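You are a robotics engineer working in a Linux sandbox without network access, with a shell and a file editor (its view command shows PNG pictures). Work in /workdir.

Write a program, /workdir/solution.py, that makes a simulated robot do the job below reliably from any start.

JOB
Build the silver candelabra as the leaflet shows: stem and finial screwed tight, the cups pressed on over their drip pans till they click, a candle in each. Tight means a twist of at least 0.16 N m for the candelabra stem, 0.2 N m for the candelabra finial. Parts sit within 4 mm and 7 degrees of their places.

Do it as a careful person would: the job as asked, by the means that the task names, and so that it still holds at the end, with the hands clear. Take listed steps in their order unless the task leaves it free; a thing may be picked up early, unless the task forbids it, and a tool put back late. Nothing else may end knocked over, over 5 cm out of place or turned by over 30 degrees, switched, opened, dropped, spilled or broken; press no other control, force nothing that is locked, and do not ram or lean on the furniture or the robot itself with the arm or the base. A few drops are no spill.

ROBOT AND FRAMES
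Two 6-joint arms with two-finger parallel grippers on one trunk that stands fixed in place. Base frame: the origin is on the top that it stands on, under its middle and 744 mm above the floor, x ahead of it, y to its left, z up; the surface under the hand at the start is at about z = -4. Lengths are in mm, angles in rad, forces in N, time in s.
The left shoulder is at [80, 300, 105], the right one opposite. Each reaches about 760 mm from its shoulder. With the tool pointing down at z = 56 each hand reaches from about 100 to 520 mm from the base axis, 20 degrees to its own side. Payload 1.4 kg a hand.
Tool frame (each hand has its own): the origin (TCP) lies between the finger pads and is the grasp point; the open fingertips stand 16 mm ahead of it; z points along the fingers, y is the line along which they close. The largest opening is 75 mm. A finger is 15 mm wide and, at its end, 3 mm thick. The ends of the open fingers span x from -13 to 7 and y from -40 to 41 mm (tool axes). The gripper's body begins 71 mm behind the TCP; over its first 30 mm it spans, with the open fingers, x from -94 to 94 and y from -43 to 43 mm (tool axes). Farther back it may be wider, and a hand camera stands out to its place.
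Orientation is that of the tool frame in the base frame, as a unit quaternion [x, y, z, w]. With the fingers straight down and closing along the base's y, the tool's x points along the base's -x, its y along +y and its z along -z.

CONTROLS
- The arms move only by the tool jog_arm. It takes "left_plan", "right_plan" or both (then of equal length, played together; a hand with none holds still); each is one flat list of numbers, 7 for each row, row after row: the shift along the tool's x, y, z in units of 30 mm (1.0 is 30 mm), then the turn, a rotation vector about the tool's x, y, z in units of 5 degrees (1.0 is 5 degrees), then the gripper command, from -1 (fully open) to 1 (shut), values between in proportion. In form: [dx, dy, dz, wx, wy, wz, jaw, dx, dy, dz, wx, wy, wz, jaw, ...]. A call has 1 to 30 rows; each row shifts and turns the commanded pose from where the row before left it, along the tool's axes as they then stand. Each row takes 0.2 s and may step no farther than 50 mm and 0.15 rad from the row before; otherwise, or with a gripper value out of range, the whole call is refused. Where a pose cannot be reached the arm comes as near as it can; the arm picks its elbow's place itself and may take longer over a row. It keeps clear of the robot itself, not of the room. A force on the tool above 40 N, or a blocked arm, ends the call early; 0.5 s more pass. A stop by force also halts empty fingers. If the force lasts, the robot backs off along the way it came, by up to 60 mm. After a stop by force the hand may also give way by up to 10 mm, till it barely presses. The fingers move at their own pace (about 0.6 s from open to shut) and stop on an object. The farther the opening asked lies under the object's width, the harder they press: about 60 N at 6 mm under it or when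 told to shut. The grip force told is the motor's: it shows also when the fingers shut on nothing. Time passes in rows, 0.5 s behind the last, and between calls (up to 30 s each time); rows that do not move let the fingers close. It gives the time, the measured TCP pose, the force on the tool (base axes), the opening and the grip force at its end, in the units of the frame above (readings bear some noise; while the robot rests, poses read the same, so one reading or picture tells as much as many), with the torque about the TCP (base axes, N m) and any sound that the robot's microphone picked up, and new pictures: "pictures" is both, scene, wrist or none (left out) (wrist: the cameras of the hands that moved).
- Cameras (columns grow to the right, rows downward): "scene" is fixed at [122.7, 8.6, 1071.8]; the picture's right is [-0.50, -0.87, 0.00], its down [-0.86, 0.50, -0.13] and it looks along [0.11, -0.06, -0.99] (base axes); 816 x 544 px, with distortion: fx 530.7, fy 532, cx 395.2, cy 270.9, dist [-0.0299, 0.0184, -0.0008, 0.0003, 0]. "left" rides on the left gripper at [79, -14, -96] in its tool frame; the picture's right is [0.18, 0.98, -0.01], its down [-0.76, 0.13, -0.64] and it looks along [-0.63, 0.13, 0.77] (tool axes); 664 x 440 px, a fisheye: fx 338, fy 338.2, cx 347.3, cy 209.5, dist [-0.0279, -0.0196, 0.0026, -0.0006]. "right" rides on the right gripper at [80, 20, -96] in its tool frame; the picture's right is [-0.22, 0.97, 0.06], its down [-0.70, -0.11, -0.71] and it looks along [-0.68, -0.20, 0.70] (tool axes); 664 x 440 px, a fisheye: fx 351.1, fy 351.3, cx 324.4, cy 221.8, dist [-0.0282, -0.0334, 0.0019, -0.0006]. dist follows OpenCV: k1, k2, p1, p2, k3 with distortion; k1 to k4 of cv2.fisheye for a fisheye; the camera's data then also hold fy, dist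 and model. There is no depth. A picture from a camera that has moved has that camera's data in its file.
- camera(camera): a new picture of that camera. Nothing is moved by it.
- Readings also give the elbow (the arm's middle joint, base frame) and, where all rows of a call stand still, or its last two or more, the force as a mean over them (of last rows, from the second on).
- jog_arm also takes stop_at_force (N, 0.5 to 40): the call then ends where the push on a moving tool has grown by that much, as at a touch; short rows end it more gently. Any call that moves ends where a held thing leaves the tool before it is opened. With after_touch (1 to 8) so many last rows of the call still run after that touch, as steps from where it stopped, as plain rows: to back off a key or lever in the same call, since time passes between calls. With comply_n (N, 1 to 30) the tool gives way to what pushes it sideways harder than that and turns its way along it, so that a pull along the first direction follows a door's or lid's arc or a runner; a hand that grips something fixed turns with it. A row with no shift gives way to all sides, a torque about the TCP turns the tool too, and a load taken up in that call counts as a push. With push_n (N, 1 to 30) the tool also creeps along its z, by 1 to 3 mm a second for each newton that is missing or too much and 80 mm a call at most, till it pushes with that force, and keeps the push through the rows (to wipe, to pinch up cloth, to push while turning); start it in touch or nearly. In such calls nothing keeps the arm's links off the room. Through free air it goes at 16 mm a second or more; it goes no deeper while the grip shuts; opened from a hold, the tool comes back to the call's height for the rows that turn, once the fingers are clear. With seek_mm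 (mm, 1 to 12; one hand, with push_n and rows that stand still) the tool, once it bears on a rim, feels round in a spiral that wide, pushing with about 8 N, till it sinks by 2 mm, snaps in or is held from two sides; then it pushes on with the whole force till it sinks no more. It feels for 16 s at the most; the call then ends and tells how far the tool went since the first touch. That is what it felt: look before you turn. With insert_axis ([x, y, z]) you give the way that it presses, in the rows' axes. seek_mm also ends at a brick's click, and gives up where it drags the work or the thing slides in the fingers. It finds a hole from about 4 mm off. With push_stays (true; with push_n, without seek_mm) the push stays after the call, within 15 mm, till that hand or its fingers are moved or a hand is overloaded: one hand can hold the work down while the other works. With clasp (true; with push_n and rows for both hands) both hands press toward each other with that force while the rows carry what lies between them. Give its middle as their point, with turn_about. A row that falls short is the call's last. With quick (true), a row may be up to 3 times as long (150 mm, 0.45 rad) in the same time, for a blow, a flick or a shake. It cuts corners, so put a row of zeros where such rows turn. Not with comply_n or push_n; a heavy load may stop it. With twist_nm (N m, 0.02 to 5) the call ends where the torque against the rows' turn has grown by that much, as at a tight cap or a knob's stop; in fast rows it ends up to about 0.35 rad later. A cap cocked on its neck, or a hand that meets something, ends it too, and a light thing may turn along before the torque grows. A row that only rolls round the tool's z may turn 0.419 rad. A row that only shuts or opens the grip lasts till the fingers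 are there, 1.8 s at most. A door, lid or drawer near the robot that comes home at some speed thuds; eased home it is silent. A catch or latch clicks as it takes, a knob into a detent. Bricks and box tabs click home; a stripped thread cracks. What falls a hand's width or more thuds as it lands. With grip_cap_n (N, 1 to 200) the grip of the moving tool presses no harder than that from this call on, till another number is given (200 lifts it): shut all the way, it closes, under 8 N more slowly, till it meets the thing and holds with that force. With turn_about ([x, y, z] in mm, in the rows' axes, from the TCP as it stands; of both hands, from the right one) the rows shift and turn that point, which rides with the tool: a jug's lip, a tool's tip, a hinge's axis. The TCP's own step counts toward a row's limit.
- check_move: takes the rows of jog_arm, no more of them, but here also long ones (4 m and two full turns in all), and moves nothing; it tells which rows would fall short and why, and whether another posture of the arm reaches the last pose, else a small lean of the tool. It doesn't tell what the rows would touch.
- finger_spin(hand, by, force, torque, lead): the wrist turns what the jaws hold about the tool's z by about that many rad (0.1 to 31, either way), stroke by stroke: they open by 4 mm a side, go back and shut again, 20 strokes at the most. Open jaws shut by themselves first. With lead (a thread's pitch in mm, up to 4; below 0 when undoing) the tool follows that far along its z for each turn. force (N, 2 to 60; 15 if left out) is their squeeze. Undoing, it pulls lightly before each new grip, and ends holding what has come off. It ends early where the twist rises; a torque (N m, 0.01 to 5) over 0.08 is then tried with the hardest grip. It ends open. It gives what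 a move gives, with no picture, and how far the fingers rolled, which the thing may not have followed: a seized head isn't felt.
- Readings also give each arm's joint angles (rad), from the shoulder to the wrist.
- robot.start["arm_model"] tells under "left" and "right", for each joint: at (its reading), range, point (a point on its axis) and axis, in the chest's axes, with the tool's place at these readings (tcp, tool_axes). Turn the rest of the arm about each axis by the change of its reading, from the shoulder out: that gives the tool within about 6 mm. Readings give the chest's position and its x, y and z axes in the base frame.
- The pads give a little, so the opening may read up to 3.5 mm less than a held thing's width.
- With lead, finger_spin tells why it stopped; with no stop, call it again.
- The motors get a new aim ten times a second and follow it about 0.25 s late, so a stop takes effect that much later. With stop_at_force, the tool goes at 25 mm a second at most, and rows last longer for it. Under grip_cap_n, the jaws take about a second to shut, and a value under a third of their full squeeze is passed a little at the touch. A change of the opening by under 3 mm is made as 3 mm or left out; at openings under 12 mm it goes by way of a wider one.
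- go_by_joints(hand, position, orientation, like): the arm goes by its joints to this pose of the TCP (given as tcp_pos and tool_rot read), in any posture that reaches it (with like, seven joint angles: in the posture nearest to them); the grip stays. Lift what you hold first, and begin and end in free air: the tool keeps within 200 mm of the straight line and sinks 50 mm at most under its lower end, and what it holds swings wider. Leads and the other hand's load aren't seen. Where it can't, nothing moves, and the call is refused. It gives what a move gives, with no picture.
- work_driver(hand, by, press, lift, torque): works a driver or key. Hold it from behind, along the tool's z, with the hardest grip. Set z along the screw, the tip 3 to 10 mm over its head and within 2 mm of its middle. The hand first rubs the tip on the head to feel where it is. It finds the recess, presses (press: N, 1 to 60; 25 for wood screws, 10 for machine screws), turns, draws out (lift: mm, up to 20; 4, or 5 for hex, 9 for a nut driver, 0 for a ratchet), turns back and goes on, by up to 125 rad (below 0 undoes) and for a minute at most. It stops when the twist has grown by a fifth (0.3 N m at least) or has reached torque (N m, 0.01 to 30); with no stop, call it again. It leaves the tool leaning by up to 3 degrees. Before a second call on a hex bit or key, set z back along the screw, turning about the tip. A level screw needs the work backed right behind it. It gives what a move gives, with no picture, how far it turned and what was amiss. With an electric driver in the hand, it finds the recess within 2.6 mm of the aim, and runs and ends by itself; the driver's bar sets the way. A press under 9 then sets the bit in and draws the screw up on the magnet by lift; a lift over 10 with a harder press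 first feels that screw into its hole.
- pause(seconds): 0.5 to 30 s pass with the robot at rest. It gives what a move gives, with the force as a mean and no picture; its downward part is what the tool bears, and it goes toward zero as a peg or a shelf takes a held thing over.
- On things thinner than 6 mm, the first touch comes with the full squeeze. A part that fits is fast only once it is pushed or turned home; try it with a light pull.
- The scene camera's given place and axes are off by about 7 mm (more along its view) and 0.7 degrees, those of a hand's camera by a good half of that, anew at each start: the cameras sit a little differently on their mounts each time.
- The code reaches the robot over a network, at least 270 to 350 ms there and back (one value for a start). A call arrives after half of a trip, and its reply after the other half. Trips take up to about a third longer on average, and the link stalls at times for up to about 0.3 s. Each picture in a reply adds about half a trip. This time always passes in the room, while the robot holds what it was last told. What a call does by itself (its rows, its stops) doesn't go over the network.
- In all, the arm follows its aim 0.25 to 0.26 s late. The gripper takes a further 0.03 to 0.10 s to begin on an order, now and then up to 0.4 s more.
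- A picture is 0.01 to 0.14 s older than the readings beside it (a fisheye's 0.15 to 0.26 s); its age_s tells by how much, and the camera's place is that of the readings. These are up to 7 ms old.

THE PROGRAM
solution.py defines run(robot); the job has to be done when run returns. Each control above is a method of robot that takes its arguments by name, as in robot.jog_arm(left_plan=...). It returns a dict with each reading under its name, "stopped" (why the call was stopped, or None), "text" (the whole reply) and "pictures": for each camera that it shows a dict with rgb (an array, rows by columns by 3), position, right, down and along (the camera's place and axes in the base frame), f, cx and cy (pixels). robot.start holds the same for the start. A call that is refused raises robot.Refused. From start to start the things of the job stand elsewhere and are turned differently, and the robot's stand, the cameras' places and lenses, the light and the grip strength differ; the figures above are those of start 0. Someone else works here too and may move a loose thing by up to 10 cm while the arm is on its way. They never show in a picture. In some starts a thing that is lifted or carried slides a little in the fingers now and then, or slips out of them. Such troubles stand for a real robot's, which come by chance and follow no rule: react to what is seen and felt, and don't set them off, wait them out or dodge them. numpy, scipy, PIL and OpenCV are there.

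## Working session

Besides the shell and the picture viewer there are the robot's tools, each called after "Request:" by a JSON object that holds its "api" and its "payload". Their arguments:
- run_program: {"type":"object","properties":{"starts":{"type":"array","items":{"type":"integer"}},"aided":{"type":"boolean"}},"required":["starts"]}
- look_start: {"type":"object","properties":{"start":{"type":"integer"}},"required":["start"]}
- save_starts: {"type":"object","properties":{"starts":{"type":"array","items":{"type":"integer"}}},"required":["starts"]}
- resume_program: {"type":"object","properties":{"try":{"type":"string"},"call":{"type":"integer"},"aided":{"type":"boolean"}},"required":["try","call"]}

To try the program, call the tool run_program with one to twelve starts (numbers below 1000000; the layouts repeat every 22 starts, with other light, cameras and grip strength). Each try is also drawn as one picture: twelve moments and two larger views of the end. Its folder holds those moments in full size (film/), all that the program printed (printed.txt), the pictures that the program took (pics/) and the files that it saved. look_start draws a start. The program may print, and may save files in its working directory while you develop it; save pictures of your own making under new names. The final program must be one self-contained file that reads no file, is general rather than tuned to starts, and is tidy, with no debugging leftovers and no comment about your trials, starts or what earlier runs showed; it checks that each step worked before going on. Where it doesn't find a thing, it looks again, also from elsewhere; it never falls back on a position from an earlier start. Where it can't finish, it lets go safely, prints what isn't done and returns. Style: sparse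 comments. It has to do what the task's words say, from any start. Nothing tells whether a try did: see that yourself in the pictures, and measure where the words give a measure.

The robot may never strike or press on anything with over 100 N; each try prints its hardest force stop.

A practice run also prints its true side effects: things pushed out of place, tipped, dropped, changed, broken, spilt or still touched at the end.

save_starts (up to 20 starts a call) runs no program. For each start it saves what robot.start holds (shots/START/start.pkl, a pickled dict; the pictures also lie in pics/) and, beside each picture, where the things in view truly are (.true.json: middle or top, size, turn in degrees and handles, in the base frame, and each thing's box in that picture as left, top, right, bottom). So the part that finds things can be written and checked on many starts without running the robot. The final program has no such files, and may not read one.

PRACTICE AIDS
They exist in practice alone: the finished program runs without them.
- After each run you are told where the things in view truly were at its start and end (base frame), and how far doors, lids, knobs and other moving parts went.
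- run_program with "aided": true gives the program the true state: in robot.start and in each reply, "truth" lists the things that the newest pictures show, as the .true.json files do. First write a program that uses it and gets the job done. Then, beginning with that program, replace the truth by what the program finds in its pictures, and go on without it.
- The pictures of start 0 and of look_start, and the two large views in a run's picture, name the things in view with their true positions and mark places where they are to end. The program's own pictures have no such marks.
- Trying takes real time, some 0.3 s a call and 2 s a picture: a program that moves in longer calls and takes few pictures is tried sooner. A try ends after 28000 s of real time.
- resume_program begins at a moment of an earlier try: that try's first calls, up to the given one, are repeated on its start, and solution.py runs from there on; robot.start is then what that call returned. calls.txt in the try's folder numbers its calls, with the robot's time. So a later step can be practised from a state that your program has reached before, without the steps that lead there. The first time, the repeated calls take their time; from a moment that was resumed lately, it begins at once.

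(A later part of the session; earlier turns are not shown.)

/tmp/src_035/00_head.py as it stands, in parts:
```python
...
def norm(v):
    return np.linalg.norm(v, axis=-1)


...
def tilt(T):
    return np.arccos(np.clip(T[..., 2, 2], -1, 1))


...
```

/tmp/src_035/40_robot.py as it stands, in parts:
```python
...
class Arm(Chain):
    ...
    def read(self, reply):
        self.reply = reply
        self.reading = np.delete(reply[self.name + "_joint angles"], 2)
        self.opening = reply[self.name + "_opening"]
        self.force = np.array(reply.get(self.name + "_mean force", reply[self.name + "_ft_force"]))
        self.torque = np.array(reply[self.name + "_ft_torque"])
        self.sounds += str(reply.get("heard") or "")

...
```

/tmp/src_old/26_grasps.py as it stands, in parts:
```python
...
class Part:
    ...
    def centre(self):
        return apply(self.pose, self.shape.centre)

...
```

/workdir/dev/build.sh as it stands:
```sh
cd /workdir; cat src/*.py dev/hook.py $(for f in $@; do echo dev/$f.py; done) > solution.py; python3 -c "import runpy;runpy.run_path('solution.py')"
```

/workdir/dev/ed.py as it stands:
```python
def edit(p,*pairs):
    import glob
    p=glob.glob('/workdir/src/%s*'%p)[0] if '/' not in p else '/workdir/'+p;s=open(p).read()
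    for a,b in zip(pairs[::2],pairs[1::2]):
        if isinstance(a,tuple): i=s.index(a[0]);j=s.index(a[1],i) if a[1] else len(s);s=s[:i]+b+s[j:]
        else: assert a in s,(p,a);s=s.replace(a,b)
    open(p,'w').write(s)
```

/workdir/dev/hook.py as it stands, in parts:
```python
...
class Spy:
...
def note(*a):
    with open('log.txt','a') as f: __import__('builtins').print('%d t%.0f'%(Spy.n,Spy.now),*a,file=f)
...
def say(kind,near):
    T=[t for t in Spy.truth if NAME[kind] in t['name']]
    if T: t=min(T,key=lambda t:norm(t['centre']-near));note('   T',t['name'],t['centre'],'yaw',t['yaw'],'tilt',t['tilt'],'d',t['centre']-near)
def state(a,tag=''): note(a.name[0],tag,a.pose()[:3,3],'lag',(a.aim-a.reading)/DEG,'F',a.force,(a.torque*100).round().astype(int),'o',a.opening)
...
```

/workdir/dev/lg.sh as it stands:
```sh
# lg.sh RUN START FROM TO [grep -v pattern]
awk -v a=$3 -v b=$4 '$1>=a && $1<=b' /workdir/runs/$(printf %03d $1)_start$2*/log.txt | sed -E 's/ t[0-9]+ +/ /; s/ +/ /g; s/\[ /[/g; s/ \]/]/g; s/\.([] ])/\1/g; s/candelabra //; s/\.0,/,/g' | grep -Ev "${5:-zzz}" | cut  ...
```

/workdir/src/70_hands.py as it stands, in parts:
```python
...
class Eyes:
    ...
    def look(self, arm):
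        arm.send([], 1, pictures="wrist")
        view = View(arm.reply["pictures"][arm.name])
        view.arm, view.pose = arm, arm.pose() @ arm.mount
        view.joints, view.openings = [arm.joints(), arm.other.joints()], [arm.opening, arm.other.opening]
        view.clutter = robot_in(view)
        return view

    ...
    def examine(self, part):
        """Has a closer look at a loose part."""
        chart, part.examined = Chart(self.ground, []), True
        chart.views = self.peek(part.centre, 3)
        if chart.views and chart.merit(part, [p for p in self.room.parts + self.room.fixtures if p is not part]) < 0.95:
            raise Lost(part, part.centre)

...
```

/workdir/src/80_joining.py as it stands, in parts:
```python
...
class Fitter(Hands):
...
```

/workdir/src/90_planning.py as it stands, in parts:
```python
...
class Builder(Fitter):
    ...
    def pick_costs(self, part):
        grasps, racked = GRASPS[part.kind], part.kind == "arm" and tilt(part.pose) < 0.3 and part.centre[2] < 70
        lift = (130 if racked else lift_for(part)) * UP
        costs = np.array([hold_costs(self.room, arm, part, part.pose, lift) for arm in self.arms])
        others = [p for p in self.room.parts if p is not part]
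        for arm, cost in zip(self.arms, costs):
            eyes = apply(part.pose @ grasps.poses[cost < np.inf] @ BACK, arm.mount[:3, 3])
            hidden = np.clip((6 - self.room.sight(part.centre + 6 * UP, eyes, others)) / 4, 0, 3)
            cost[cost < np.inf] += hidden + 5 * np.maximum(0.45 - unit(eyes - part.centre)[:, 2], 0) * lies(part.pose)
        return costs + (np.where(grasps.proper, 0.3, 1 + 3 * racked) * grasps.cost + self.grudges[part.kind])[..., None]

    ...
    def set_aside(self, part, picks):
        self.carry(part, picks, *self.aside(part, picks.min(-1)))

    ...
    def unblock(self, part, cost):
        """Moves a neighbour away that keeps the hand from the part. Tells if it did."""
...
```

View /tmp/m.png

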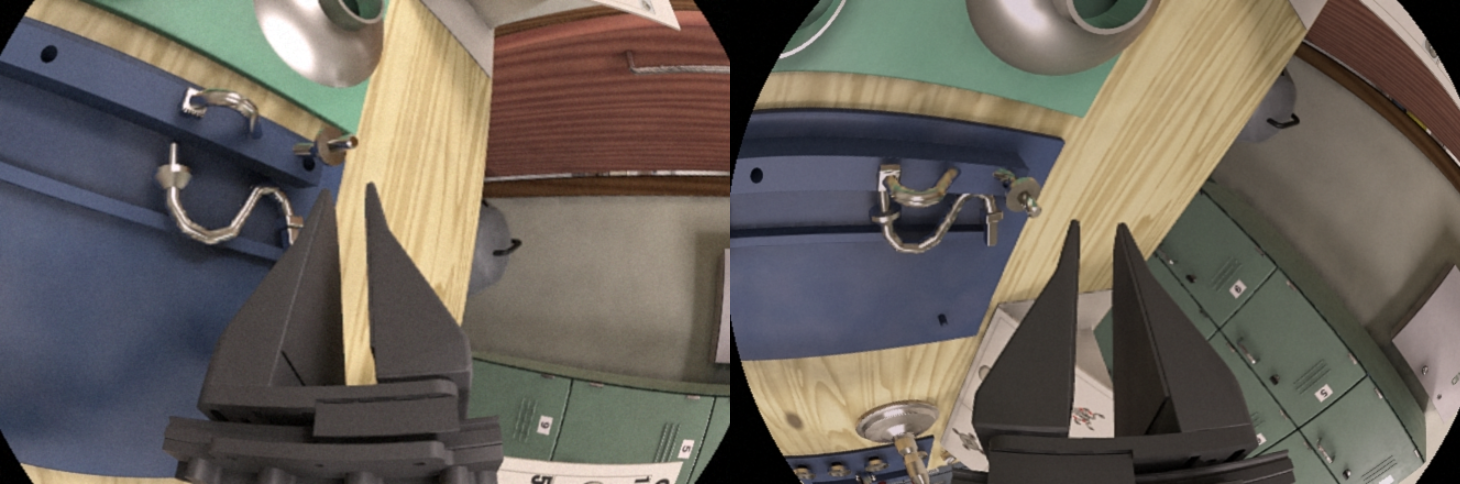

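```bash
cd /workdir; export OMP_NUM_THREADS=1; python3 - <<'E'
exec(open('/workdir/dev/ed.py').read())
edit('90','''        return costs + (np.where(grasps.proper''','''        costs[np.argmax([norm(part.centre - arm.base) for arm in self.arms])] += 20 * racked
        return costs + (np.where(grasps.proper''')
E
cat > dev/xt.py <<'E'
# hard picks only
STOP=lambda k,B:Spy.fails>=5 or Spy.now>1000
def mr(s,kind):
    o=[(s.pick_costs(p).min(),p) for p in s.room.parts if not p.placed and not p.moves and (min(norm(p.centre-a.base) for a in s.arms)>490 or min(norm(p.centre-a.base) for a in s.arms)<180 or p.kind=='arm' and tilt(p.pose)<.3)]
    o=[(c,p) for c,p in o if c>3.5 or p.kind=='arm' and (tilt(p.pose)<.3 or p.centre[1]<-600)]
    note('   hard',*['%s%s%.0f'%(p.kind,p.centre.round(),c) for c,p in o])
    if not o: raise SystemExit
    c,p=min(o,key=first);picks=s.pick_costs(p)
    if not p.examined: s.examine(p)
    elif picks.min()<4 or not s.unblock(p,picks.min()): s.set_aside(p,picks)
    return True
Builder.make_room=mr;Builder.weigh_site=lambda s:None
_rep=Fitter.report
def rep(s,arm,seat,t):
    _rep(s,arm,seat,t)
    if 'pull' in t: state(arm.other);s.look(arm);say('arm',arm.part.centre)
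Fitter.report=rep
E
sh dev/build.sh xt
```

```text
(no output)
```

Request:
{"api": "run_program", "payload": {"starts": [103,106,108,95,100,97,99,89,109], "aided": true}}

```text
start 103: the program ran to its end; ended at 714 s after 299 calls; force stops 0; side effects: none; picture: runs/036_start103/film.png
truly, at the start (base frame, mm): candelabra foot middle [368.0, -191.0, 16.0], turned 140.0 degrees; candelabra hub middle [402.0, -33.0, 7.0], turned 164.0 degrees; candelabra arm middle [235.0, 160.0, 12.0], turned -179.0 degrees; drip pan middle [252.0, -373.0, 14.0], turned -154.0 degrees; red candle middle [261.0, -524.0, 47.0], turned 39.0 degrees; candelabra arm middle [212.0, 21.0, 8.0], turned 107.0 degrees; drip pan middle [331.0, -368.0, 14.0], turned -71.0 degrees; red candle middle [341.0, -520.0, 47.0], turned -55.0 degrees; candelabra arm middle [439.0, 167.0, 11.0], turned -166.0 degrees; drip pan middle [411.0, -363.0, 14.0], turned 77.0 degrees; red candle middle [421.0, -515.0, 47.0], turned 122.0 degrees; candelabra arm middle [435.0, 207.0, 32.0], turned 6.0 degrees; drip pan middle [491.0, -358.0, 14.0], turned -155.0 degrees; red candle middle [496.0, -482.0, 47.0], turned 102.0 degrees; candelabra stem middle [88.0, 89.0, 7.0], turned -174.0 degrees; candelabra finial middle [561.0, 121.0, 6.0], turned 57.0 degrees
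truly, at the end (base frame, mm): candelabra foot middle [367.0, -194.0, 16.0], turned 139.0 degrees; candelabra hub middle [383.0, -102.0, 3.0], turned -145.0 degrees; candelabra arm middle [201.0, 145.0, 12.0], turned 167.0 degrees; drip pan middle [252.0, -373.0, 14.0], turned -154.0 degrees; red candle middle [261.0, -524.0, 47.0], turned 39.0 degrees; candelabra arm middle [140.0, 15.0, 6.0], turned 89.0 degrees; drip pan middle [331.0, -368.0, 14.0], turned -71.0 degrees; red candle middle [341.0, -520.0, 47.0], turned -55.0 degrees; candelabra arm middle [397.0, 93.0, 11.0], turned 179.0 degrees; drip pan middle [411.0, -363.0, 14.0], turned 77.0 degrees; red candle middle [421.0, -515.0, 47.0], turned 122.0 degrees; candelabra arm middle [407.0, 135.0, 34.0], turned -11.0 degrees; drip pan middle [491.0, -358.0, 14.0], turned -155.0 degrees; red candle middle [496.0, -482.0, 47.0], turned 102.0 degrees; candelabra stem middle [88.0, 89.0, 7.0], turned -174.0 degrees; candelabra finial middle [561.0, 121.0, 6.0], turned 57.0 degrees

start 106: the program ran to its end; ended at 323 s after 133 calls; force stops 0; side effects: none; picture: runs/036_start106/film.png
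truly, at the start (base frame, mm): candelabra foot middle [271.0, -206.0, 22.0], turned -157.0 degrees; candelabra hub middle [432.0, -155.0, 9.0], turned -103.0 degrees; candelabra arm middle [169.0, -32.0, 11.0], turned -132.0 degrees; drip pan middle [259.0, -470.0, 20.0], turned 148.0 degrees; red candle middle [292.0, -619.0, 53.0], turned -52.0 degrees; candelabra arm middle [327.0, 50.0, 19.0], turned -75.0 degrees; drip pan middle [337.0, -453.0, 20.0], turned 52.0 degrees; red candle middle [370.0, -601.0, 53.0], turned 57.0 degrees; candelabra arm middle [458.0, 104.0, 35.0], turned -87.0 degrees; drip pan middle [416.0, -436.0, 20.0], turned -22.0 degrees; red candle middle [448.0, -584.0, 53.0], turned 166.0 degrees; candelabra arm middle [411.0, -52.0, 15.0], turned 154.0 degrees; drip pan middle [494.0, -418.0, 20.0], turned -125.0 degrees; red candle middle [526.0, -567.0, 53.0], turned 130.0 degrees; candelabra stem middle [295.0, -70.0, 20.0], turned 97.0 degrees; candelabra finial middle [528.0, 93.0, 12.0], turned 65.0 degrees
truly, at the end (base frame, mm): candelabra foot middle [271.0, -206.0, 22.0], turned -157.0 degrees; candelabra hub middle [432.0, -155.0, 9.0], turned -103.0 degrees; candelabra arm middle [169.0, -32.0, 11.0], turned -132.0 degrees; drip pan middle [259.0, -470.0, 20.0], turned 148.0 degrees; red candle middle [292.0, -619.0, 53.0], turned -52.0 degrees; candelabra arm middle [327.0, 50.0, 19.0], turned -75.0 degrees; drip pan middle [337.0, -453.0, 20.0], turned 52.0 degrees; red candle middle [370.0, -601.0, 53.0], turned 57.0 degrees; candelabra arm middle [112.0, -131.0, 7.0], turned -57.0 degrees; drip pan middle [416.0, -436.0, 20.0], turned -22.0 degrees; red candle middle [448.0, -584.0, 53.0], turned 166.0 degrees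; candelabra arm middle [411.0, -52.0, 15.0], turned 154.0 degrees; drip pan middle [494.0, -418.0, 20.0], turned -125.0 degrees; red candle middle [526.0, -567.0, 53.0], turned 130.0 degrees; candelabra stem middle [295.0, -70.0, 21.0], turned 97.0 degrees; candelabra finial middle [528.0, 93.0, 12.0], turned 65.0 degrees

start 108: the program ran to its end; ended at 757 s after 430 calls; force stops 0; side effects: none; picture: runs/036_start108/film.png
truly, at the start (base frame, mm): candelabra foot middle [259.0, -392.0, 15.0], turned -93.0 degrees; candelabra hub middle [163.0, -239.0, 2.0], turned 27.0 degrees; candelabra arm middle [554.0, -644.0, 11.0], turned -166.0 degrees; drip pan middle [497.0, -143.0, 13.0], turned 104.0 degrees; red candle middle [461.0, 5.0, 46.0], turned 109.0 degrees; candelabra arm middle [548.0, -276.0, 0.0], turned 102.0 degrees; drip pan middle [419.0, -162.0, 13.0], turned 75.0 degrees; red candle middle [383.0, -14.0, 46.0], turned 59.0 degrees; candelabra arm middle [569.0, -35.0, 0.0], turned 90.0 degrees; drip pan middle [342.0, -181.0, 13.0], turned -36.0 degrees; red candle middle [306.0, -33.0, 46.0], turned 63.0 degrees; candelabra arm middle [675.0, -641.0, 7.0], turned -15.0 degrees; drip pan middle [264.0, -200.0, 13.0], turned -78.0 degrees; red candle middle [228.0, -52.0, 46.0], turned 64.0 degrees; candelabra stem middle [490.0, -343.0, 5.0], turned 161.0 degrees; candelabra finial middle [332.0, -507.0, 5.0], turned -153.0 degrees
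truly, at the end (base frame, mm): candelabra foot middle [259.0, -392.0, 15.0], turned -93.0 degrees; candelabra hub middle [163.0, -239.0, 2.0], turned 27.0 degrees; candelabra arm middle [554.0, -644.0, 11.0], turned -166.0 degrees; drip pan middle [497.0, -143.0, 13.0], turned 104.0 degrees; red candle middle [461.0, 5.0, 46.0], turned 109.0 degrees; candelabra arm middle [548.0, -276.0, 0.0], turned 102.0 degrees; drip pan middle [419.0, -162.0, 13.0], turned 75.0 degrees; red candle middle [383.0, -14.0, 46.0], turned 59.0 degrees; candelabra arm middle [569.0, -35.0, 0.0], turned 90.0 degrees; drip pan middle [342.0, -181.0, 13.0], turned -36.0 degrees; red candle middle [306.0, -33.0, 46.0], turned 63.0 degrees; candelabra arm middle [675.0, -641.0, 7.0], turned -15.0 degrees; drip pan middle [264.0, -200.0, 13.0], turned -78.0 degrees; red candle middle [228.0, -52.0, 46.0], turned 64.0 degrees; candelabra stem middle [490.0, -343.0, 5.0], turned 161.0 degrees; candelabra finial middle [332.0, -507.0, 5.0], turned -153.0 degrees

start 95: the program ran to its end; ended at 312 s after 131 calls; force stops 0; side effects: none; picture: runs/036_start95/film.png
truly, at the start (base frame, mm): candelabra foot middle [317.0, -166.0, 19.0], turned -176.0 degrees; candelabra hub middle [175.0, -256.0, 6.0], turned 71.0 degrees; candelabra arm middle [117.0, -82.0, 4.0], turned 17.0 degrees; drip pan middle [277.0, -399.0, 17.0], turned 3.0 degrees; red candle middle [286.0, -550.0, 50.0], turned 17.0 degrees; candelabra arm middle [487.0, -66.0, 7.0], turned -69.0 degrees; drip pan middle [357.0, -394.0, 17.0], turned 61.0 degrees; red candle middle [366.0, -545.0, 50.0], turned -158.0 degrees; candelabra arm middle [198.0, 150.0, 9.0], turned -81.0 degrees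; drip pan middle [437.0, -389.0, 17.0], turned -86.0 degrees; red candle middle [446.0, -540.0, 50.0], turned 91.0 degrees; candelabra arm middle [500.0, 206.0, 12.0], turned -55.0 degrees; drip pan middle [517.0, -384.0, 17.0], turned -158.0 degrees; red candle middle [526.0, -535.0, 50.0], turned -28.0 degrees; candelabra stem middle [329.0, -14.0, 17.0], turned -88.0 degrees; candelabra finial middle [158.0, -20.0, 9.0], turned 177.0 degrees
truly, at the end (base frame, mm): candelabra foot middle [317.0, -166.0, 19.0], turned -176.0 degrees; candelabra hub middle [175.0, -256.0, 6.0], turned 71.0 degrees; candelabra arm middle [117.0, -82.0, 4.0], turned 17.0 degrees; drip pan middle [277.0, -399.0, 17.0], turned 3.0 degrees; red candle middle [286.0, -550.0, 50.0], turned 17.0 degrees; candelabra arm middle [487.0, -66.0, 7.0], turned -69.0 degrees; drip pan middle [357.0, -394.0, 17.0], turned 61.0 degrees; red candle middle [366.0, -545.0, 50.0], turned -158.0 degrees; candelabra arm middle [198.0, 150.0, 9.0], turned -81.0 degrees; drip pan middle [437.0, -389.0, 17.0], turned -86.0 degrees; red candle middle [446.0, -540.0, 50.0], turned 91.0 degrees; candelabra arm middle [500.0, 206.0, 12.0], turned -55.0 degrees; drip pan middle [517.0, -384.0, 17.0], turned -158.0 degrees; red candle middle [526.0, -535.0, 50.0], turned -28.0 degrees; candelabra stem middle [329.0, -14.0, 17.0], turned -88.0 degrees; candelabra finial middle [158.0, -20.0, 9.0], turned 177.0 degrees

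start 100: the program ran to its end; ended at 274 s after 109 calls; force stops 0; side effects: none; picture: runs/036_start100/film.png
truly, at the start (base frame, mm): candelabra foot middle [358.0, -257.0, 15.0], turned 29.0 degrees; candelabra hub middle [380.0, -75.0, 10.0], turned -75.0 degrees; candelabra arm middle [203.0, 191.0, 3.0], turned 179.0 degrees; drip pan middle [296.0, -445.0, 13.0], turned 82.0 degrees; red candle middle [313.0, -597.0, 46.0], turned 33.0 degrees; candelabra arm middle [249.0, -93.0, 5.0], turned -163.0 degrees; drip pan middle [376.0, -437.0, 13.0], turned 150.0 degrees; red candle middle [392.0, -588.0, 46.0], turned 76.0 degrees; candelabra arm middle [293.0, -42.0, 10.0], turned 159.0 degrees; drip pan middle [455.0, -428.0, 13.0], turned 74.0 degrees; red candle middle [472.0, -579.0, 46.0], turned 111.0 degrees; candelabra arm middle [321.0, 50.0, 9.0], turned 114.0 degrees; drip pan middle [535.0, -419.0, 13.0], turned 149.0 degrees; red candle middle [551.0, -570.0, 46.0], turned 80.0 degrees; candelabra stem middle [383.0, 30.0, 15.0], turned 115.0 degrees; candelabra finial middle [110.0, 41.0, 5.0], turned -154.0 degrees
truly, at the end (base frame, mm): candelabra foot middle [358.0, -257.0, 15.0], turned 29.0 degrees; candelabra hub middle [380.0, -75.0, 10.0], turned -75.0 degrees; candelabra arm middle [203.0, 191.0, 3.0], turned 179.0 degrees; drip pan middle [296.0, -445.0, 13.0], turned 82.0 degrees; red candle middle [313.0, -597.0, 46.0], turned 33.0 degrees; candelabra arm middle [249.0, -93.0, 5.0], turned -163.0 degrees; drip pan middle [376.0, -437.0, 13.0], turned 150.0 degrees; red candle middle [392.0, -588.0, 46.0], turned 76.0 degrees; candelabra arm middle [293.0, -42.0, 10.0], turned 159.0 degrees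; drip pan middle [455.0, -428.0, 13.0], turned 74.0 degrees; red candle middle [472.0, -579.0, 46.0], turned 111.0 degrees; candelabra arm middle [321.0, 50.0, 9.0], turned 114.0 degrees; drip pan middle [535.0, -419.0, 13.0], turned 149.0 degrees; red candle middle [551.0, -570.0, 46.0], turned 80.0 degrees; candelabra stem middle [383.0, 30.0, 15.0], turned 115.0 degrees; candelabra finial middle [110.0, 41.0, 5.0], turned -154.0 degrees

start 97: the program ran to its end; ended at 269 s after 112 calls; force stops 0; side effects: none; picture: runs/036_start97/film.png
truly, at the start (base frame, mm): candelabra foot middle [236.0, -341.0, 20.0], turned 87.0 degrees; candelabra hub middle [162.0, 181.0, 14.0], turned 104.0 degrees; candelabra arm middle [166.0, 45.0, 5.0], turned 14.0 degrees; drip pan middle [140.0, -486.0, 18.0], turned -23.0 degrees; red candle middle [117.0, -636.0, 52.0], turned 79.0 degrees; candelabra arm middle [339.0, -87.0, 13.0], turned -168.0 degrees; drip pan middle [219.0, -498.0, 18.0], turned -162.0 degrees; red candle middle [196.0, -648.0, 52.0], turned 129.0 degrees; candelabra arm middle [395.0, 0.0, 17.0], turned -101.0 degrees; drip pan middle [298.0, -510.0, 18.0], turned -34.0 degrees; red candle middle [275.0, -660.0, 52.0], turned -135.0 degrees; candelabra arm middle [473.0, -220.0, 5.0], turned -61.0 degrees; drip pan middle [377.0, -522.0, 18.0], turned -174.0 degrees; red candle middle [354.0, -672.0, 52.0], turned 66.0 degrees; candelabra stem middle [547.0, -22.0, 19.0], turned 103.0 degrees; candelabra finial middle [450.0, -324.0, 10.0], turned -151.0 degrees
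truly, at the end (base frame, mm): candelabra foot middle [236.0, -341.0, 20.0], turned 87.0 degrees; candelabra hub middle [162.0, 181.0, 14.0], turned 104.0 degrees; candelabra arm middle [166.0, 45.0, 5.0], turned 14.0 degrees; drip pan middle [140.0, -486.0, 18.0], turned -23.0 degrees; red candle middle [117.0, -636.0, 52.0], turned 79.0 degrees; candelabra arm middle [339.0, -87.0, 13.0], turned -168.0 degrees; drip pan middle [219.0, -498.0, 18.0], turned -162.0 degrees; red candle middle [196.0, -648.0, 52.0], turned 129.0 degrees; candelabra arm middle [395.0, 0.0, 17.0], turned -101.0 degrees; drip pan middle [298.0, -510.0, 18.0], turned -34.0 degrees; red candle middle [275.0, -660.0, 52.0], turned -135.0 degrees; candelabra arm middle [473.0, -220.0, 5.0], turned -61.0 degrees; drip pan middle [377.0, -522.0, 18.0], turned -174.0 degrees; red candle middle [354.0, -672.0, 52.0], turned 66.0 degrees; candelabra stem middle [547.0, -22.0, 19.0], turned 103.0 degrees; candelabra finial middle [450.0, -324.0, 10.0], turned -151.0 degrees

start 99: the program ran to its end; ended at 304 s after 129 calls; force stops 0; side effects: none; picture: runs/036_start99/film.png
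truly, at the start (base frame, mm): candelabra foot middle [370.0, -104.0, 19.0], turned 98.0 degrees; candelabra hub middle [253.0, -135.0, 7.0], turned 56.0 degrees; candelabra arm middle [174.0, 59.0, 7.0], turned -106.0 degrees; drip pan middle [191.0, -273.0, 17.0], turned -106.0 degrees; red candle middle [168.0, -423.0, 51.0], turned 37.0 degrees; candelabra arm middle [554.0, 165.0, 8.0], turned -34.0 degrees; drip pan middle [270.0, -285.0, 17.0], turned -64.0 degrees; red candle middle [247.0, -435.0, 51.0], turned -75.0 degrees; candelabra arm middle [204.0, 197.0, 8.0], turned 148.0 degrees; drip pan middle [350.0, -297.0, 17.0], turned -154.0 degrees; red candle middle [333.0, -421.0, 51.0], turned 96.0 degrees; candelabra arm middle [420.0, 70.0, 12.0], turned 36.0 degrees; drip pan middle [429.0, -310.0, 17.0], turned -99.0 degrees; red candle middle [405.0, -460.0, 51.0], turned -173.0 degrees; candelabra stem middle [501.0, 16.0, 14.0], turned -136.0 degrees; candelabra finial middle [293.0, 352.0, 17.0], turned 97.0 degrees
truly, at the end (base frame, mm): candelabra foot middle [370.0, -104.0, 19.0], turned 98.0 degrees; candelabra hub middle [253.0, -135.0, 7.0], turned 56.0 degrees; candelabra arm middle [174.0, 59.0, 7.0], turned -106.0 degrees; red candle middle [168.0, -423.0, 51.0], turned 37.0 degrees; candelabra arm middle [554.0, 165.0, 8.0], turned -34.0 degrees; drip pan middle [270.0, -285.0, 17.0], turned -64.0 degrees; red candle middle [247.0, -435.0, 51.0], turned -75.0 degrees; candelabra arm middle [204.0, 197.0, 8.0], turned 148.0 degrees; drip pan middle [350.0, -297.0, 17.0], turned -154.0 degrees; red candle middle [333.0, -421.0, 51.0], turned 96.0 degrees; candelabra arm middle [420.0, 70.0, 12.0], turned 36.0 degrees; drip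 pan middle [429.0, -310.0, 17.0], turned -99.0 degrees; red candle middle [405.0, -460.0, 51.0], turned -173.0 degrees; candelabra stem middle [501.0, 16.0, 14.0], turned -136.0 degrees; candelabra finial middle [293.0, 352.0, 17.0], turned 97.0 degrees; candle cup middle [91.0, -140.0, 9.0], turned 90.0 degrees

start 89: the program ran to its end; ended at 658 s after 263 calls; force stops 0; side effects: none; picture: runs/036_start89/film.png
truly, at the start (base frame, mm): candelabra foot middle [430.0, -404.0, 15.0], turned -61.0 degrees; candelabra hub middle [616.0, -614.0, 11.0], turned -8.0 degrees; candelabra arm middle [167.0, -298.0, 1.0], turned 135.0 degrees; drip pan middle [453.0, -174.0, 13.0], turned 56.0 degrees; red candle middle [402.0, -31.0, 47.0], turned -160.0 degrees; candelabra arm middle [201.0, -391.0, 0.0], turned -67.0 degrees; drip pan middle [378.0, -201.0, 13.0], turned 142.0 degrees; red candle middle [327.0, -58.0, 47.0], turned -40.0 degrees; candelabra arm middle [459.0, -272.0, 0.0], turned 179.0 degrees; drip pan middle [303.0, -228.0, 13.0], turned 178.0 degrees; red candle middle [252.0, -85.0, 47.0], turned 148.0 degrees; candelabra arm middle [675.0, -751.0, 3.0], turned 45.0 degrees; drip pan middle [227.0, -255.0, 13.0], turned -36.0 degrees; red candle middle [176.0, -112.0, 47.0], turned -74.0 degrees; candelabra stem middle [547.0, -389.0, 6.0], turned 162.0 degrees; candelabra finial middle [493.0, -240.0, 5.0], turned -119.0 degrees
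truly, at the end (base frame, mm): candelabra foot middle [430.0, -404.0, 15.0], turned -61.0 degrees; candelabra hub middle [616.0, -614.0, 11.0], turned -8.0 degrees; candelabra arm middle [271.0, -499.0, 0.0], turned 168.0 degrees; drip pan middle [453.0, -174.0, 13.0], turned 56.0 degrees; red candle middle [402.0, -31.0, 47.0], turned -160.0 degrees; drip pan middle [378.0, -201.0, 13.0], turned 142.0 degrees; red candle middle [327.0, -58.0, 47.0], turned -40.0 degrees; candelabra arm middle [459.0, -272.0, 0.0], turned 179.0 degrees; drip pan middle [303.0, -228.0, 13.0], turned 178.0 degrees; red candle middle [252.0, -85.0, 47.0], turned 148.0 degrees; candelabra arm middle [675.0, -751.0, 3.0], turned 45.0 degrees; drip pan middle [228.0, -255.0, 13.0], turned -35.0 degrees; red candle middle [176.0, -112.0, 47.0], turned -74.0 degrees; candelabra stem middle [547.0, -389.0, 6.0], turned 162.0 degrees; candelabra finial middle [493.0, -240.0, 5.0], turned -119.0 degrees; candle cup middle [529.0, -496.0, 5.0], turned -170.0 degrees
Stopped, as no hand can move the cup. Not done: 4 candle, 4 pan, 1 hub, 1 stem, 4 arm, 1 finial, 4 cup.

start 109: the program ran to its end; ended at 220 s after 103 calls; force stops 0; side effects: none; picture: runs/036_start109/film.png
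truly, at the start (base frame, mm): candelabra foot middle [380.0, -223.0, 21.0], turned -176.0 degrees; candelabra hub middle [299.0, -28.0, 17.0], turned 71.0 degrees; candelabra arm middle [70.0, -116.0, 7.0], turned 79.0 degrees; drip pan middle [223.0, -481.0, 19.0], turned -56.0 degrees; red candle middle [256.0, -629.0, 53.0], turned 88.0 degrees; candelabra arm middle [479.0, 70.0, 9.0], turned 73.0 degrees; drip pan middle [301.0, -463.0, 19.0], turned 130.0 degrees; red candle middle [334.0, -612.0, 53.0], turned -28.0 degrees; candelabra arm middle [160.0, -32.0, 15.0], turned -37.0 degrees; drip pan middle [379.0, -446.0, 19.0], turned 12.0 degrees; red candle middle [412.0, -594.0, 53.0], turned -117.0 degrees; candelabra arm middle [314.0, 36.0, 18.0], turned -150.0 degrees; drip pan middle [457.0, -428.0, 19.0], turned -22.0 degrees; red candle middle [490.0, -577.0, 53.0], turned -89.0 degrees; candelabra stem middle [493.0, 7.0, 14.0], turned -62.0 degrees; candelabra finial middle [276.0, -372.0, 11.0], turned -176.0 degrees
truly, at the end (base frame, mm): candelabra foot middle [380.0, -223.0, 21.0], turned -176.0 degrees; candelabra hub middle [299.0, -28.0, 17.0], turned 71.0 degrees; candelabra arm middle [70.0, -116.0, 7.0], turned 79.0 degrees; drip pan middle [223.0, -481.0, 19.0], turned -56.0 degrees; red candle middle [256.0, -629.0, 53.0], turned 88.0 degrees; candelabra arm middle [479.0, 70.0, 9.0], turned 73.0 degrees; drip pan middle [301.0, -463.0, 19.0], turned 130.0 degrees; red candle middle [334.0, -612.0, 53.0], turned -28.0 degrees; candelabra arm middle [160.0, -32.0, 15.0], turned -37.0 degrees; drip pan middle [379.0, -446.0, 19.0], turned 12.0 degrees; red candle middle [412.0, -594.0, 53.0], turned -117.0 degrees; candelabra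 arm middle [314.0, 36.0, 18.0], turned -150.0 degrees; drip pan middle [457.0, -428.0, 19.0], turned -22.0 degrees; red candle middle [490.0, -577.0, 53.0], turned -89.0 degrees; candelabra stem middle [493.0, 7.0, 14.0], turned -62.0 degrees; candelabra finial middle [276.0, -372.0, 11.0], turned -176.0 degrees
```

```bash
cd /workdir; export OMP_NUM_THREADS=1; for s in 106 108 95 100 97 99 89 109; do echo == $s; sh dev/lg.sh 36 $s 0 9999 | grep -E "#|hard|picked|hold|put_down" | head -22; done
```

```text
== 106
103 # explored {} table 1.4
103 hard arm[458 106 37]2
103 # examine arm [458.3 105.8 37.1] 1.87
116 hard arm[457 105 39]1
116 # carry arm [457 105 39] l 72 1.5 14.2 table [86 -96 9] lean 40
119 take_hold l arm 0.31 [2.2 -1.8 -0.8] [2.6 -0.4 0]
124 hold l arm 0.33 [5.1 -0.1 -8.2] [-0.4 -1.5 -2.2]
124 picked 7.4
127 hold l arm 0.31 [-1.1 0.4 2] [0.2 0 -0.3]
133 put_down l arm 0.31 [-0.2 -0.1 -1.3] [-0.8 1.4 -2.4]
133 hard
133 # end real 453 busy 273 cpu 51 mem 377
== 108
204 # explored {} table -4.4
204 hard arm[542 -642 16]0 arm[667 -643 7]17
204 # examine arm [541.8 -642 16.4] 2.29
222 hard arm[542 -642 16]0 arm[667 -643 7]17
222 # carry arm [542 -642 16] r 177 1.1 0.1 table [244 -608 3] lean 83
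228 ## PRINT the left arm stopped: row 1 (row 1: the arm would meet the robot's body; short by 28.0 mm and 0.105 rad) build mr set
228 # recover
262 hard arm[542 -642 16]1 arm[667 -643 7]17
262 # carry arm [542 -642 16] r 426 1.5 0.1 table [244 -608 3] lean 71
268 ## PRINT the left arm stopped: row 1 (row 1: the arm would meet the robot's body; short by 28.0 mm and 0.105 rad) build mr set
268 # recover
304 hard arm[542 -642 16]1 arm[667 -643 7]18
304 # carry arm [542 -642 16] r 169 2.4 0.1 table [176 -562 3] lean 95
310 ## PRINT the left arm stopped: row 1 (row 1: the arm would meet the robot's body; short by 27.0 mm and 0.07 rad) build mr set_
310 # recover
346 hard arm[542 -642 16]1 arm[667 -643 7]18
346 # carry arm [542 -642 16] r 1081 2.7 0.3 table [244 -608 3] lean 66
352 ## PRINT the left arm stopped: row 1 (row 1: the arm would meet the robot's body; short by 29.0 mm and 0.07 rad) build mr set_
352 # recover
388 hard arm[542 -642 16]2 arm[667 -643 7]18
388 # carry arm [542 -642 16] r 426 3.4 0.1 table [244 -608 3] lean 71
394 ## PRINT the left arm stopped: row 1 (row 1: the arm would meet the robot's body; short by 27.0 mm and 0.07 rad) build mr set_
== 95
103 # explored {} table -1.5
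103 hard cup[710 -512 12]11
103 # examine cup [709.9 -511.6 11.9] 1.32
112 hard cup[709 -511 12]11
112 # carry cup [709 -511 12] r 62 10.7 0.7 table [429 -275 -1] lean 54
115 take_hold r cup 0.43 [1.6 -0.3 0.1] [0.1 0.4 0.1]
122 hold r cup 0.46 [-1.8 0.1 -1.1] [-0.5 -0.6 0.4]
122 picked 26.6
125 hold r cup 0.54 [-0.3 0.3 0.6] [-0.1 0.9 -0.4]
131 put_down r cup 0.47 [1.5 -0.1 -0.8] [0 0.4 -2.2]
131 hard
131 # end real 433 busy 263 cpu 51 mem 368
== 100
109 # explored {} table -6.3
109 hard
109 # end real 397 busy 221 cpu 50 mem 372
== 97
103 # explored {} table 0.2
103 hard cup[400 -668 10]5
103 # examine cup [400 -668.3 10.3] 1.48
112 hard
112 # end real 397 busy 217 cpu 48 mem 373
== 99
103 # explored {} table -1.2
103 hard cup[169 -382 20]5
103 # examine cup [169.4 -382.3 20] 1.44
112 hard cup[170 -380 21]4
112 # carry cup [170 -380 21] r 54 4.0 0.0 table [220 -24 8] lean 81
115 take_hold r cup 0.44 [-1.3 1.2 -0.2] [0.2 -0.5 -1.7]
120 hold r cup 0.43 [-0.4 0.4 2.3] [-0.4 3.5 0.7]
120 picked 24.4
123 hold r cup 0.41 [-0.5 0.1 0.7] [0 0.7 -0.4]
129 put_down r cup 0.37 [-0.7 0.5 0.9] [0.9 -1.3 0.7]
129 hard
129 # end real 436 busy 256 cpu 54 mem 368
== 89
188 # explored {} table -5.1
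188 hard arm[164 -297 4]4 cup[730 -591 6]inf arm[673 -749 4]inf
188 # examine arm [163.6 -296.6 3.9] 1.72
197 hard arm[163 -296 4]4 cup[730 -591 6]inf arm[673 -749 4]inf
197 # carry arm [163 -296 4] r 905 5.4 1.4 table [304 -480 2] lean 85
200 take_hold r arm 0.21 [1.9 -2 0.2] [-1.5 0.3 1.4]
201 ## PRINT the right arm stopped: row 1 (row 1: the arm would meet the robot's body; short by 8.0 mm and 0.052 rad) build mr set
201 # recover
214 hard arm[163 -296 4]5 cup[730 -591 6]inf arm[673 -749 4]inf
214 # carry arm [163 -296 4] r 905 6.2 1.4 table [306 -478 2] lean 85
219 ## PRINT the right arm stopped: row 9 (row 9: the arm would meet the robot's body; short by 12.0 mm and 0.07 rad) build mr set
219 # recover
232 hard arm[163 -296 4]5 cup[730 -591 6]inf arm[673 -749 4]inf
232 # carry arm [163 -296 4] r 4734 6.0 2.0 table [304 -518 2] lean 54
235 take_hold r arm 0.30 [0 1.2 -1.4] [-0.8 -1.6 0.1]
242 hold r arm 0.35 [2 0.4 -3.1] [-5.8 -2.5 -4.3]
242 picked 6.6
245 hold r arm 0.29 [-0.5 0.3 1] [-1.3 -1.4 -1]
251 put_down r arm 0.25 [-1.8 0.4 -1.8] [0.2 1.4 1.9]
251 hard cup[730 -591 6]inf arm[673 -749 4]inf
251 # examine cup [730.3 -590.9 6.4] 1.47
260 hard cup[729 -592 8]inf arm[673 -749 4]inf
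== 109
103 # explored {} table -1.3
103 hard
103 # end real 355 busy 178 cpu 49 mem 375
```

```bash
cd /workdir; sh dev/lg.sh 36 103 100 200 "search|peek|register" | head -70
```

```text
103 # explored {} table -4.9
103 hard arm[460 179 30]0
103 # examine arm [459.9 179.5 30.2] 1.13
112 hard arm[462 180 31]0
112 # carry arm [462 180 31] l 193 1.7 0.3 table [244 -140 2] lean 60
115 take_hold l arm 0.14 [-5.1 0 -1.2] [-2.2 2.1 -0.2]
115 ## PRINT the arm is gone build mr set_aside carry pick take_hold
115 # recover
124 hard arm[442 205 35]8
124 # examine arm [441.8 205.2 34.6] 1.67
133 hard arm[441 205 36]8
133 # carry arm [441 205 36] l 4734 8.9 2.4 table [231 -155 2] lean 54
136 take_hold l arm 0.27 [1.7 -2.1 -0.5] [-2.3 -1.1 1]
141 # work loose
146 l pull 3 [470.1 219.3 61.5] lag [1.1 -1.8 0.1 -2.5 -1.9 0.2] F [2.5 3.1 -2.1] [7 2 -1] o 7.0
146 r [340.6 150 16.9] lag [0.3 10.4 5.6 6.6 1.3 -1.1] F [0 -2.5 26.8] [-3 1 1] o 13.8
147 T arm [430, 212, 32.0] yaw 7.0 tilt 3 d [-11.3 6.7 -4]
148 l pull 6 [471.4 218.6 63.4] lag [1 -2.8 0.4 -3.7 -3.8 0.6] F [3.1 3.6 -4.3] [21 -2 1] o 7.0
148 r [340.6 150 16.9] lag [0.3 10.4 5.6 6.6 1.3 -1.1] F [0 -2.5 26.8] [-3 1 1] o 13.8
149 T arm [430, 212, 32.0] yaw 7.0 tilt 3 d [-11.3 6.7 -4]
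150 l pull 9 [470.8 218.7 63.2] lag [1.3 -3.4 -0.7 -3.1 -4.8 1.1] F [4 2.4 -6.4] [21 -2 2] o 7.0
150 r [340.6 150 16.9] lag [0.3 10.4 5.6 6.6 1.3 -1.1] F [0 -2.5 26.8] [-3 1 1] o 13.8
151 T arm [430, 212, 32.0] yaw 7.0 tilt 4 d [-11.3 6.7 -4]
152 l pull 12 [471.4 218.2 64.8] lag [1.2 -4.4 -0.4 -4.2 -6.5 1.3] F [5.3 3.7 -9.9] [17 -8 4] o 7.0
152 r [340.6 150 16.9] lag [0.3 10.4 5.6 6.6 1.3 -1.1] F [0 -2.5 26.8] [-3 1 1] o 13.8
153 T arm [430, 212, 32.0] yaw 7.0 tilt 4 d [-11.3 6.7 -4]
154 l pull 15 [471.2 218.3 65.7] lag [1.2 -5 -0.9 -4.4 -8.2 1.7] F [7 4.4 -12.1] [20 -2 4] o 7.0
154 r [340.6 150 16.9] lag [0.3 10.4 5.6 6.6 1.3 -1.1] F [0 -2.5 26.8] [-3 1 1] o 13.8
155 T arm [430, 212, 32.0] yaw 7.0 tilt 4 d [-11.3 6.7 -4]
156 l pull 18 [471.6 218.4 67.3] lag [1.3 -6.1 -0.6 -5.5 -9.7 1.8] F [6.3 4.3 -14] [20 -1 12] o 7.0
156 r [340.6 150 16.9] lag [0.3 10.4 5.6 6.6 1.3 -1.1] F [0 -2.5 26.8] [-3 1 1] o 13.8
157 T arm [430, 212, 32.0] yaw 7.0 tilt 4 d [-11.3 6.7 -4]
158 l pull 21 [471.8 217.9 69.1] lag [1.3 -6.5 -1.3 -5.3 -11.3 2.1] F [6.5 5.1 -16.8] [22 -5 3] o 7.0
158 r [340.6 150 16.9] lag [0.3 10.4 5.6 6.6 1.3 -1.1] F [0 -2.5 26.8] [-3 1 1] o 13.8
159 T arm [429, 212, 32.0] yaw 7.0 tilt 4 d [-12.3 6.7 -4]
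160 l pull 24 [471.8 218.5 70.6] lag [1.7 -7.2 -1.9 -5.4 -12.2 2.4] F [9.7 4 -19.8] [10 2 -4] o 7.0
160 r [340.6 150 16.9] lag [0.3 10.4 5.6 6.6 1.3 -1.1] F [0 -2.5 26.8] [-3 1 1] o 13.8
161 T arm [429, 212, 33.0] yaw 7.0 tilt 4 d [-12.3 6.7 -3]
162 l pull 27 [470.8 218.2 75.6] lag [1.9 -7.5 -2.1 -6.2 -13.3 2.1] F [8.7 5.6 -20.3] [7 5 -1] o 6.8
162 r [340.6 150 16.9] lag [0.3 10.4 5.6 6.6 1.3 -1.1] F [0 -2.5 26.8] [-3 1 1] o 13.8
163 T arm [428, 212, 36.0] yaw 7.0 tilt 4 d [-13.3 6.7 -0]
172 ## PRINT the arm sticks build mr set_aside carry pick
172 # recover
188 refit rlr host1 0.46 [-0.1 -0.5 0.4] [0 0 0]
188 hard arm[441 205 36]9
188 # carry arm [441 205 36] l 1846 9.3 5.3 table [228 -168 2] lean 45
193 take_hold l arm 0.24 [-3.9 4.5 -1.4] [0.4 -0.2 -0.1]
197 # work loose
```

```bash
cd /workdir; sh dev/lg.sh 36 103 197 300 "search|peek|register| r \[" | cut -c1-110 | head -40; sh dev/lg.sh 36 108 103 240 "register" | cut -c1-150 | head -60
```

```text
197 # work loose
202 l pull 3 [404.8 212.6 55] lag [1.3 -1.1 0.2 -6 -2 0.5] F [0.1 6.2 0.9] [4 50 -9] o 10.5
203 T arm [420, 220, 33.0] yaw 9.0 tilt 6 d [-21.3 14.7 -3]
204 l pull 6 [405.4 213.1 56] lag [1.4 -2.1 0.2 -8.2 -3.6 1.1] F [-0.4 5.6 -0.8] [19 63 -6] o 10.2
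205 T arm [420, 220, 33.0] yaw 9.0 tilt 6 d [-21.3 14.7 -3]
206 l pull 9 [405.6 213.7 56.9] lag [1.6 -2.6 -0.6 -9.2 -5.2 1.1] F [0.7 5.5 -3.5] [23 55 5] o 10.0
207 T arm [420, 220, 33.0] yaw 9.0 tilt 6 d [-21.3 14.7 -3]
208 l pull 12 [407.1 214.4 59.9] lag [1.8 -2.8 -1.5 -9.8 -6.5 1.3] F [-1 6.5 -5.4] [20 42 20] o 9.2
209 T arm [421, 220, 33.0] yaw 9.0 tilt 7 d [-20.3 14.7 -3]
210 l pull 15 [407.9 215.3 61.7] lag [1.9 -3.7 -1.3 -12.1 -8.3 1.7] F [-0.3 7.8 -8] [17 47 19] o 8.5
211 T arm [421, 220, 33.0] yaw 9.0 tilt 7 d [-20.3 14.7 -3]
212 l pull 18 [408.4 216.2 63.3] lag [2 -3.9 -2.2 -13.1 -10.2 1.7] F [0.1 8.5 -8.9] [12 52 27] o 8.0
213 T arm [421, 220, 33.0] yaw 9.0 tilt 7 d [-20.3 14.7 -3]
214 l pull 21 [409.5 217.1 65.5] lag [2 -4 -3.1 -13.9 -12.3 1.9] F [-0.5 9.2 -12.5] [21 53 22] o 7.8
215 T arm [421, 220, 34.0] yaw 9.0 tilt 8 d [-20.3 14.7 -2]
216 l pull 24 [410.8 218.1 66.6] lag [2.3 -5 -3.3 -15.4 -13.5 3] F [-2.4 10.4 -12.8] [22 46 20] o 7.5
217 T arm [422, 220, 34.0] yaw 9.0 tilt 8 d [-19.3 14.7 -2]
218 l pull 27 [411.7 218.2 68.5] lag [2 -5.4 -3.6 -16.9 -15.7 4.3] F [-2.1 10.6 -15.7] [26 35 11] o 7.0
219 T arm [422, 220, 34.0] yaw 8.0 tilt 8 d [-19.3 14.7 -2]
228 ## PRINT the arm sticks build mr set_aside carry pick
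228 # recover
242 refit lrl host1 0.42 [-0 0.5 -0.1] [0 0 0]
242 hard arm[441 205 36]9
242 # carry arm [441 205 36] l 4985 8.9 6.1 table [160 -164 2] lean 45
245 take_hold l arm 0.04 [-2.9 -1.3 -0.1] [0.2 0.6 0.5]
245 ## PRINT the arm is gone build mr set_aside carry pick take_hold
245 # recover
254 hard arm[431 217 38]9
254 # examine arm [430.6 217 37.7] 1.45
263 hard arm[430 218 37]9
263 # carry arm [430 218 37] l 4694 9.8 6.3 table [151 -181 2] lean 54
266 take_hold l arm 0.28 [1.8 -2.4 0.8] [1 -0 1.6]
270 hold l arm 0.23 [-0.2 1.6 0.6] [-3.1 -1 -3.6]
270 picked 7.2
270 T arm [421, 219, 50.0] yaw 9.0 tilt 9 d [-5.8 4.3 -3.7]
271 !! {'stopped': 'stopped in row 10 (left hand): the held thing left the tool; the commanded pose is now the
271 ## PRINT the arm is gone build mr set_aside carry set_down put_down reach move follow send send check_hold
271 # recover
286 refit rrl host1 0.44 [-0.7 -2.5 -0] [0 0 0]
299 # end real 906 busy 705 cpu 81 mem 379
103 search | pan[528 -640]0.9 pan[529 -642]0.9 pan[526 -641]0.8 arm[617 -645]0.8 arm[628 -642]0.8
109 peek [616.7 -644.8 10.6] [106, 109]
109 search | arm[664 -642]0.9 arm[669 -637]0.9 arm[618 -644]0.8 arm[672 -639]0.7
115 peek [539 -737 10.6] [112, 115]
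115 search |
121 peek [599 -215 10.6] [118, 121]
121 search arm[538 -275]1.3 |
127 peek [639 -417 10.6] [124, 127]
127 search |
135 peek [301 47 10.6] [132, 135]
135 search |
140 !! {'left hand out of reach, approached as far as the arm can': "row 7 (row 7: the arm would meet the robot's body; short by 2
142 !! {'left hand out of reach, approached as far as the arm can': "row 1 (row 1: the arm would meet the robot's body; short by 3
144 !! {'left hand out of reach, approached as far as the arm can': "row 1 (row 1: the arm would meet the robot's body; short by 2
144 peek [-79 -1 10.6] [139]
144 search |
146 !! {'left hand out of reach, approached as far as the arm can': "row 1 (row 1: the arm would meet the robot's body; short by 2
148 !! {'left hand out of reach, approached as far as the arm can': "row 1 (row 1: the arm would meet the robot's body; short by 2
150 !! {'left hand out of reach, approached as far as the arm can': "row 1 (row 1: the arm would meet the robot's body; short by 3
152 !! {'left hand out of reach, approached as far as the arm can': "row 1 (row 1: the arm would meet the robot's body; short by 2
154 !! {'left hand out of reach, approached as far as the arm can': "row 1 (row 1: the arm would meet the robot's body; short by 2
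156 !! {'left hand out of reach, approached as far as the arm can': "row 1 (row 1: the arm would meet the robot's body; short by 3
156 peek [331 -819 10.6] []
156 search |
158 !! {'left hand out of reach, approached as far as the arm can': "row 1 (row 1: the arm would meet the robot's body; short by 2
160 !! {'left hand out of reach, approached as far as the arm can': "row 1 (row 1: the arm would meet the robot's body; short by 2
162 !! {'left hand out of reach, approached as far as the arm can': "row 1 (row 1: the arm would meet the robot's body; short by 2
164 !! {'left hand out of reach, approached as far as the arm can': "row 1 (row 1: the arm would meet the robot's body; short by 2
166 !! {'left hand out of reach, approached as far as the arm can': "row 1 (row 1: the arm would meet the robot's body; short by 2
168 !! {'left hand out of reach, approached as far as the arm can': "row 1 (row 1: the arm would meet the robot's body; short by 2
168 peek [385 -741 10.6] []
168 search |
170 !! {'left hand out of reach, approached as far as the arm can': "row 1 (row 1: the arm would meet the robot's body; short by 2
172 !! {'left hand out of reach, approached as far as the arm can': "row 1 (row 1: the arm would meet the robot's body; short by 2
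174 !! {'left hand out of reach, approached as far as the arm can': "row 1 (row 1: the arm would meet the robot's body; short by 2
176 !! {'left hand out of reach, approached as far as the arm can': "row 1 (row 1: the arm would meet the robot's body; short by 2
178 !! {'left hand out of reach, approached as far as the arm can': "row 1 (row 1: the arm would meet the robot's body; short by 2
180 !! {'left hand out of reach, approached as far as the arm can': "row 1 (row 1: the arm would meet the robot's body; short by 2
180 peek [625 -723 10.6] []
180 search | arm[664 -642]0.9 arm[669 -637]0.9
182 !! {'left hand out of reach, approached as far as the arm can': "row 1 (row 1: the arm would meet the robot's body; short by 2
184 !! {'left hand out of reach, approached as far as the arm can': "row 1 (row 1: the arm would meet the robot's body; short by 2
186 !! {'left hand out of reach, approached as far as the arm can': "row 1 (row 1: the arm would meet the robot's body; short by 2
188 !! {'left hand out of reach, approached as far as the arm can': "row 1 (row 1: the arm would meet the robot's body; short by 2
190 !! {'left hand out of reach, approached as far as the arm can': "row 1 (row 1: the arm would meet the robot's body; short by 2
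192 !! {'left hand out of reach, approached as far as the arm can': "row 1 (row 1: the arm would meet the robot's body; short by 3
192 peek [241 -711 10.6] []
192 search |
194 !! {'left hand out of reach, approached as far as the arm can': "row 1 (row 1: the arm would meet the robot's body; short by 2
196 !! {'left hand out of reach, approached as far as the arm can': "row 1 (row 1: the arm would meet the robot's body; short by 2
198 !! {'left hand out of reach, approached as far as the arm can': "row 1 (row 1: the arm would meet the robot's body; short by 2
200 !! {'left hand out of reach, approached as far as the arm can': "row 1 (row 1: the arm would meet the robot's body; short by 2
202 !! {'left hand out of reach, approached as far as the arm can': "row 1 (row 1: the arm would meet the robot's body; short by 2
204 !! {'left hand out of reach, approached as far as the arm can': "row 1 (row 1: the arm would meet the robot's body; short by 2
204 peek [677 -653 10.6] []
204 search arm[667 -643]1.2 |
204 # explored {} table -4.4
204 hard arm[542 -642 16]0 arm[667 -643 7]17
204 # examine arm [541.8 -642 16.4] 2.29
206 !! {'left hand out of reach, approached as far as the arm can': "row 1 (row 1: the arm would meet the robot's body; short by 2
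```

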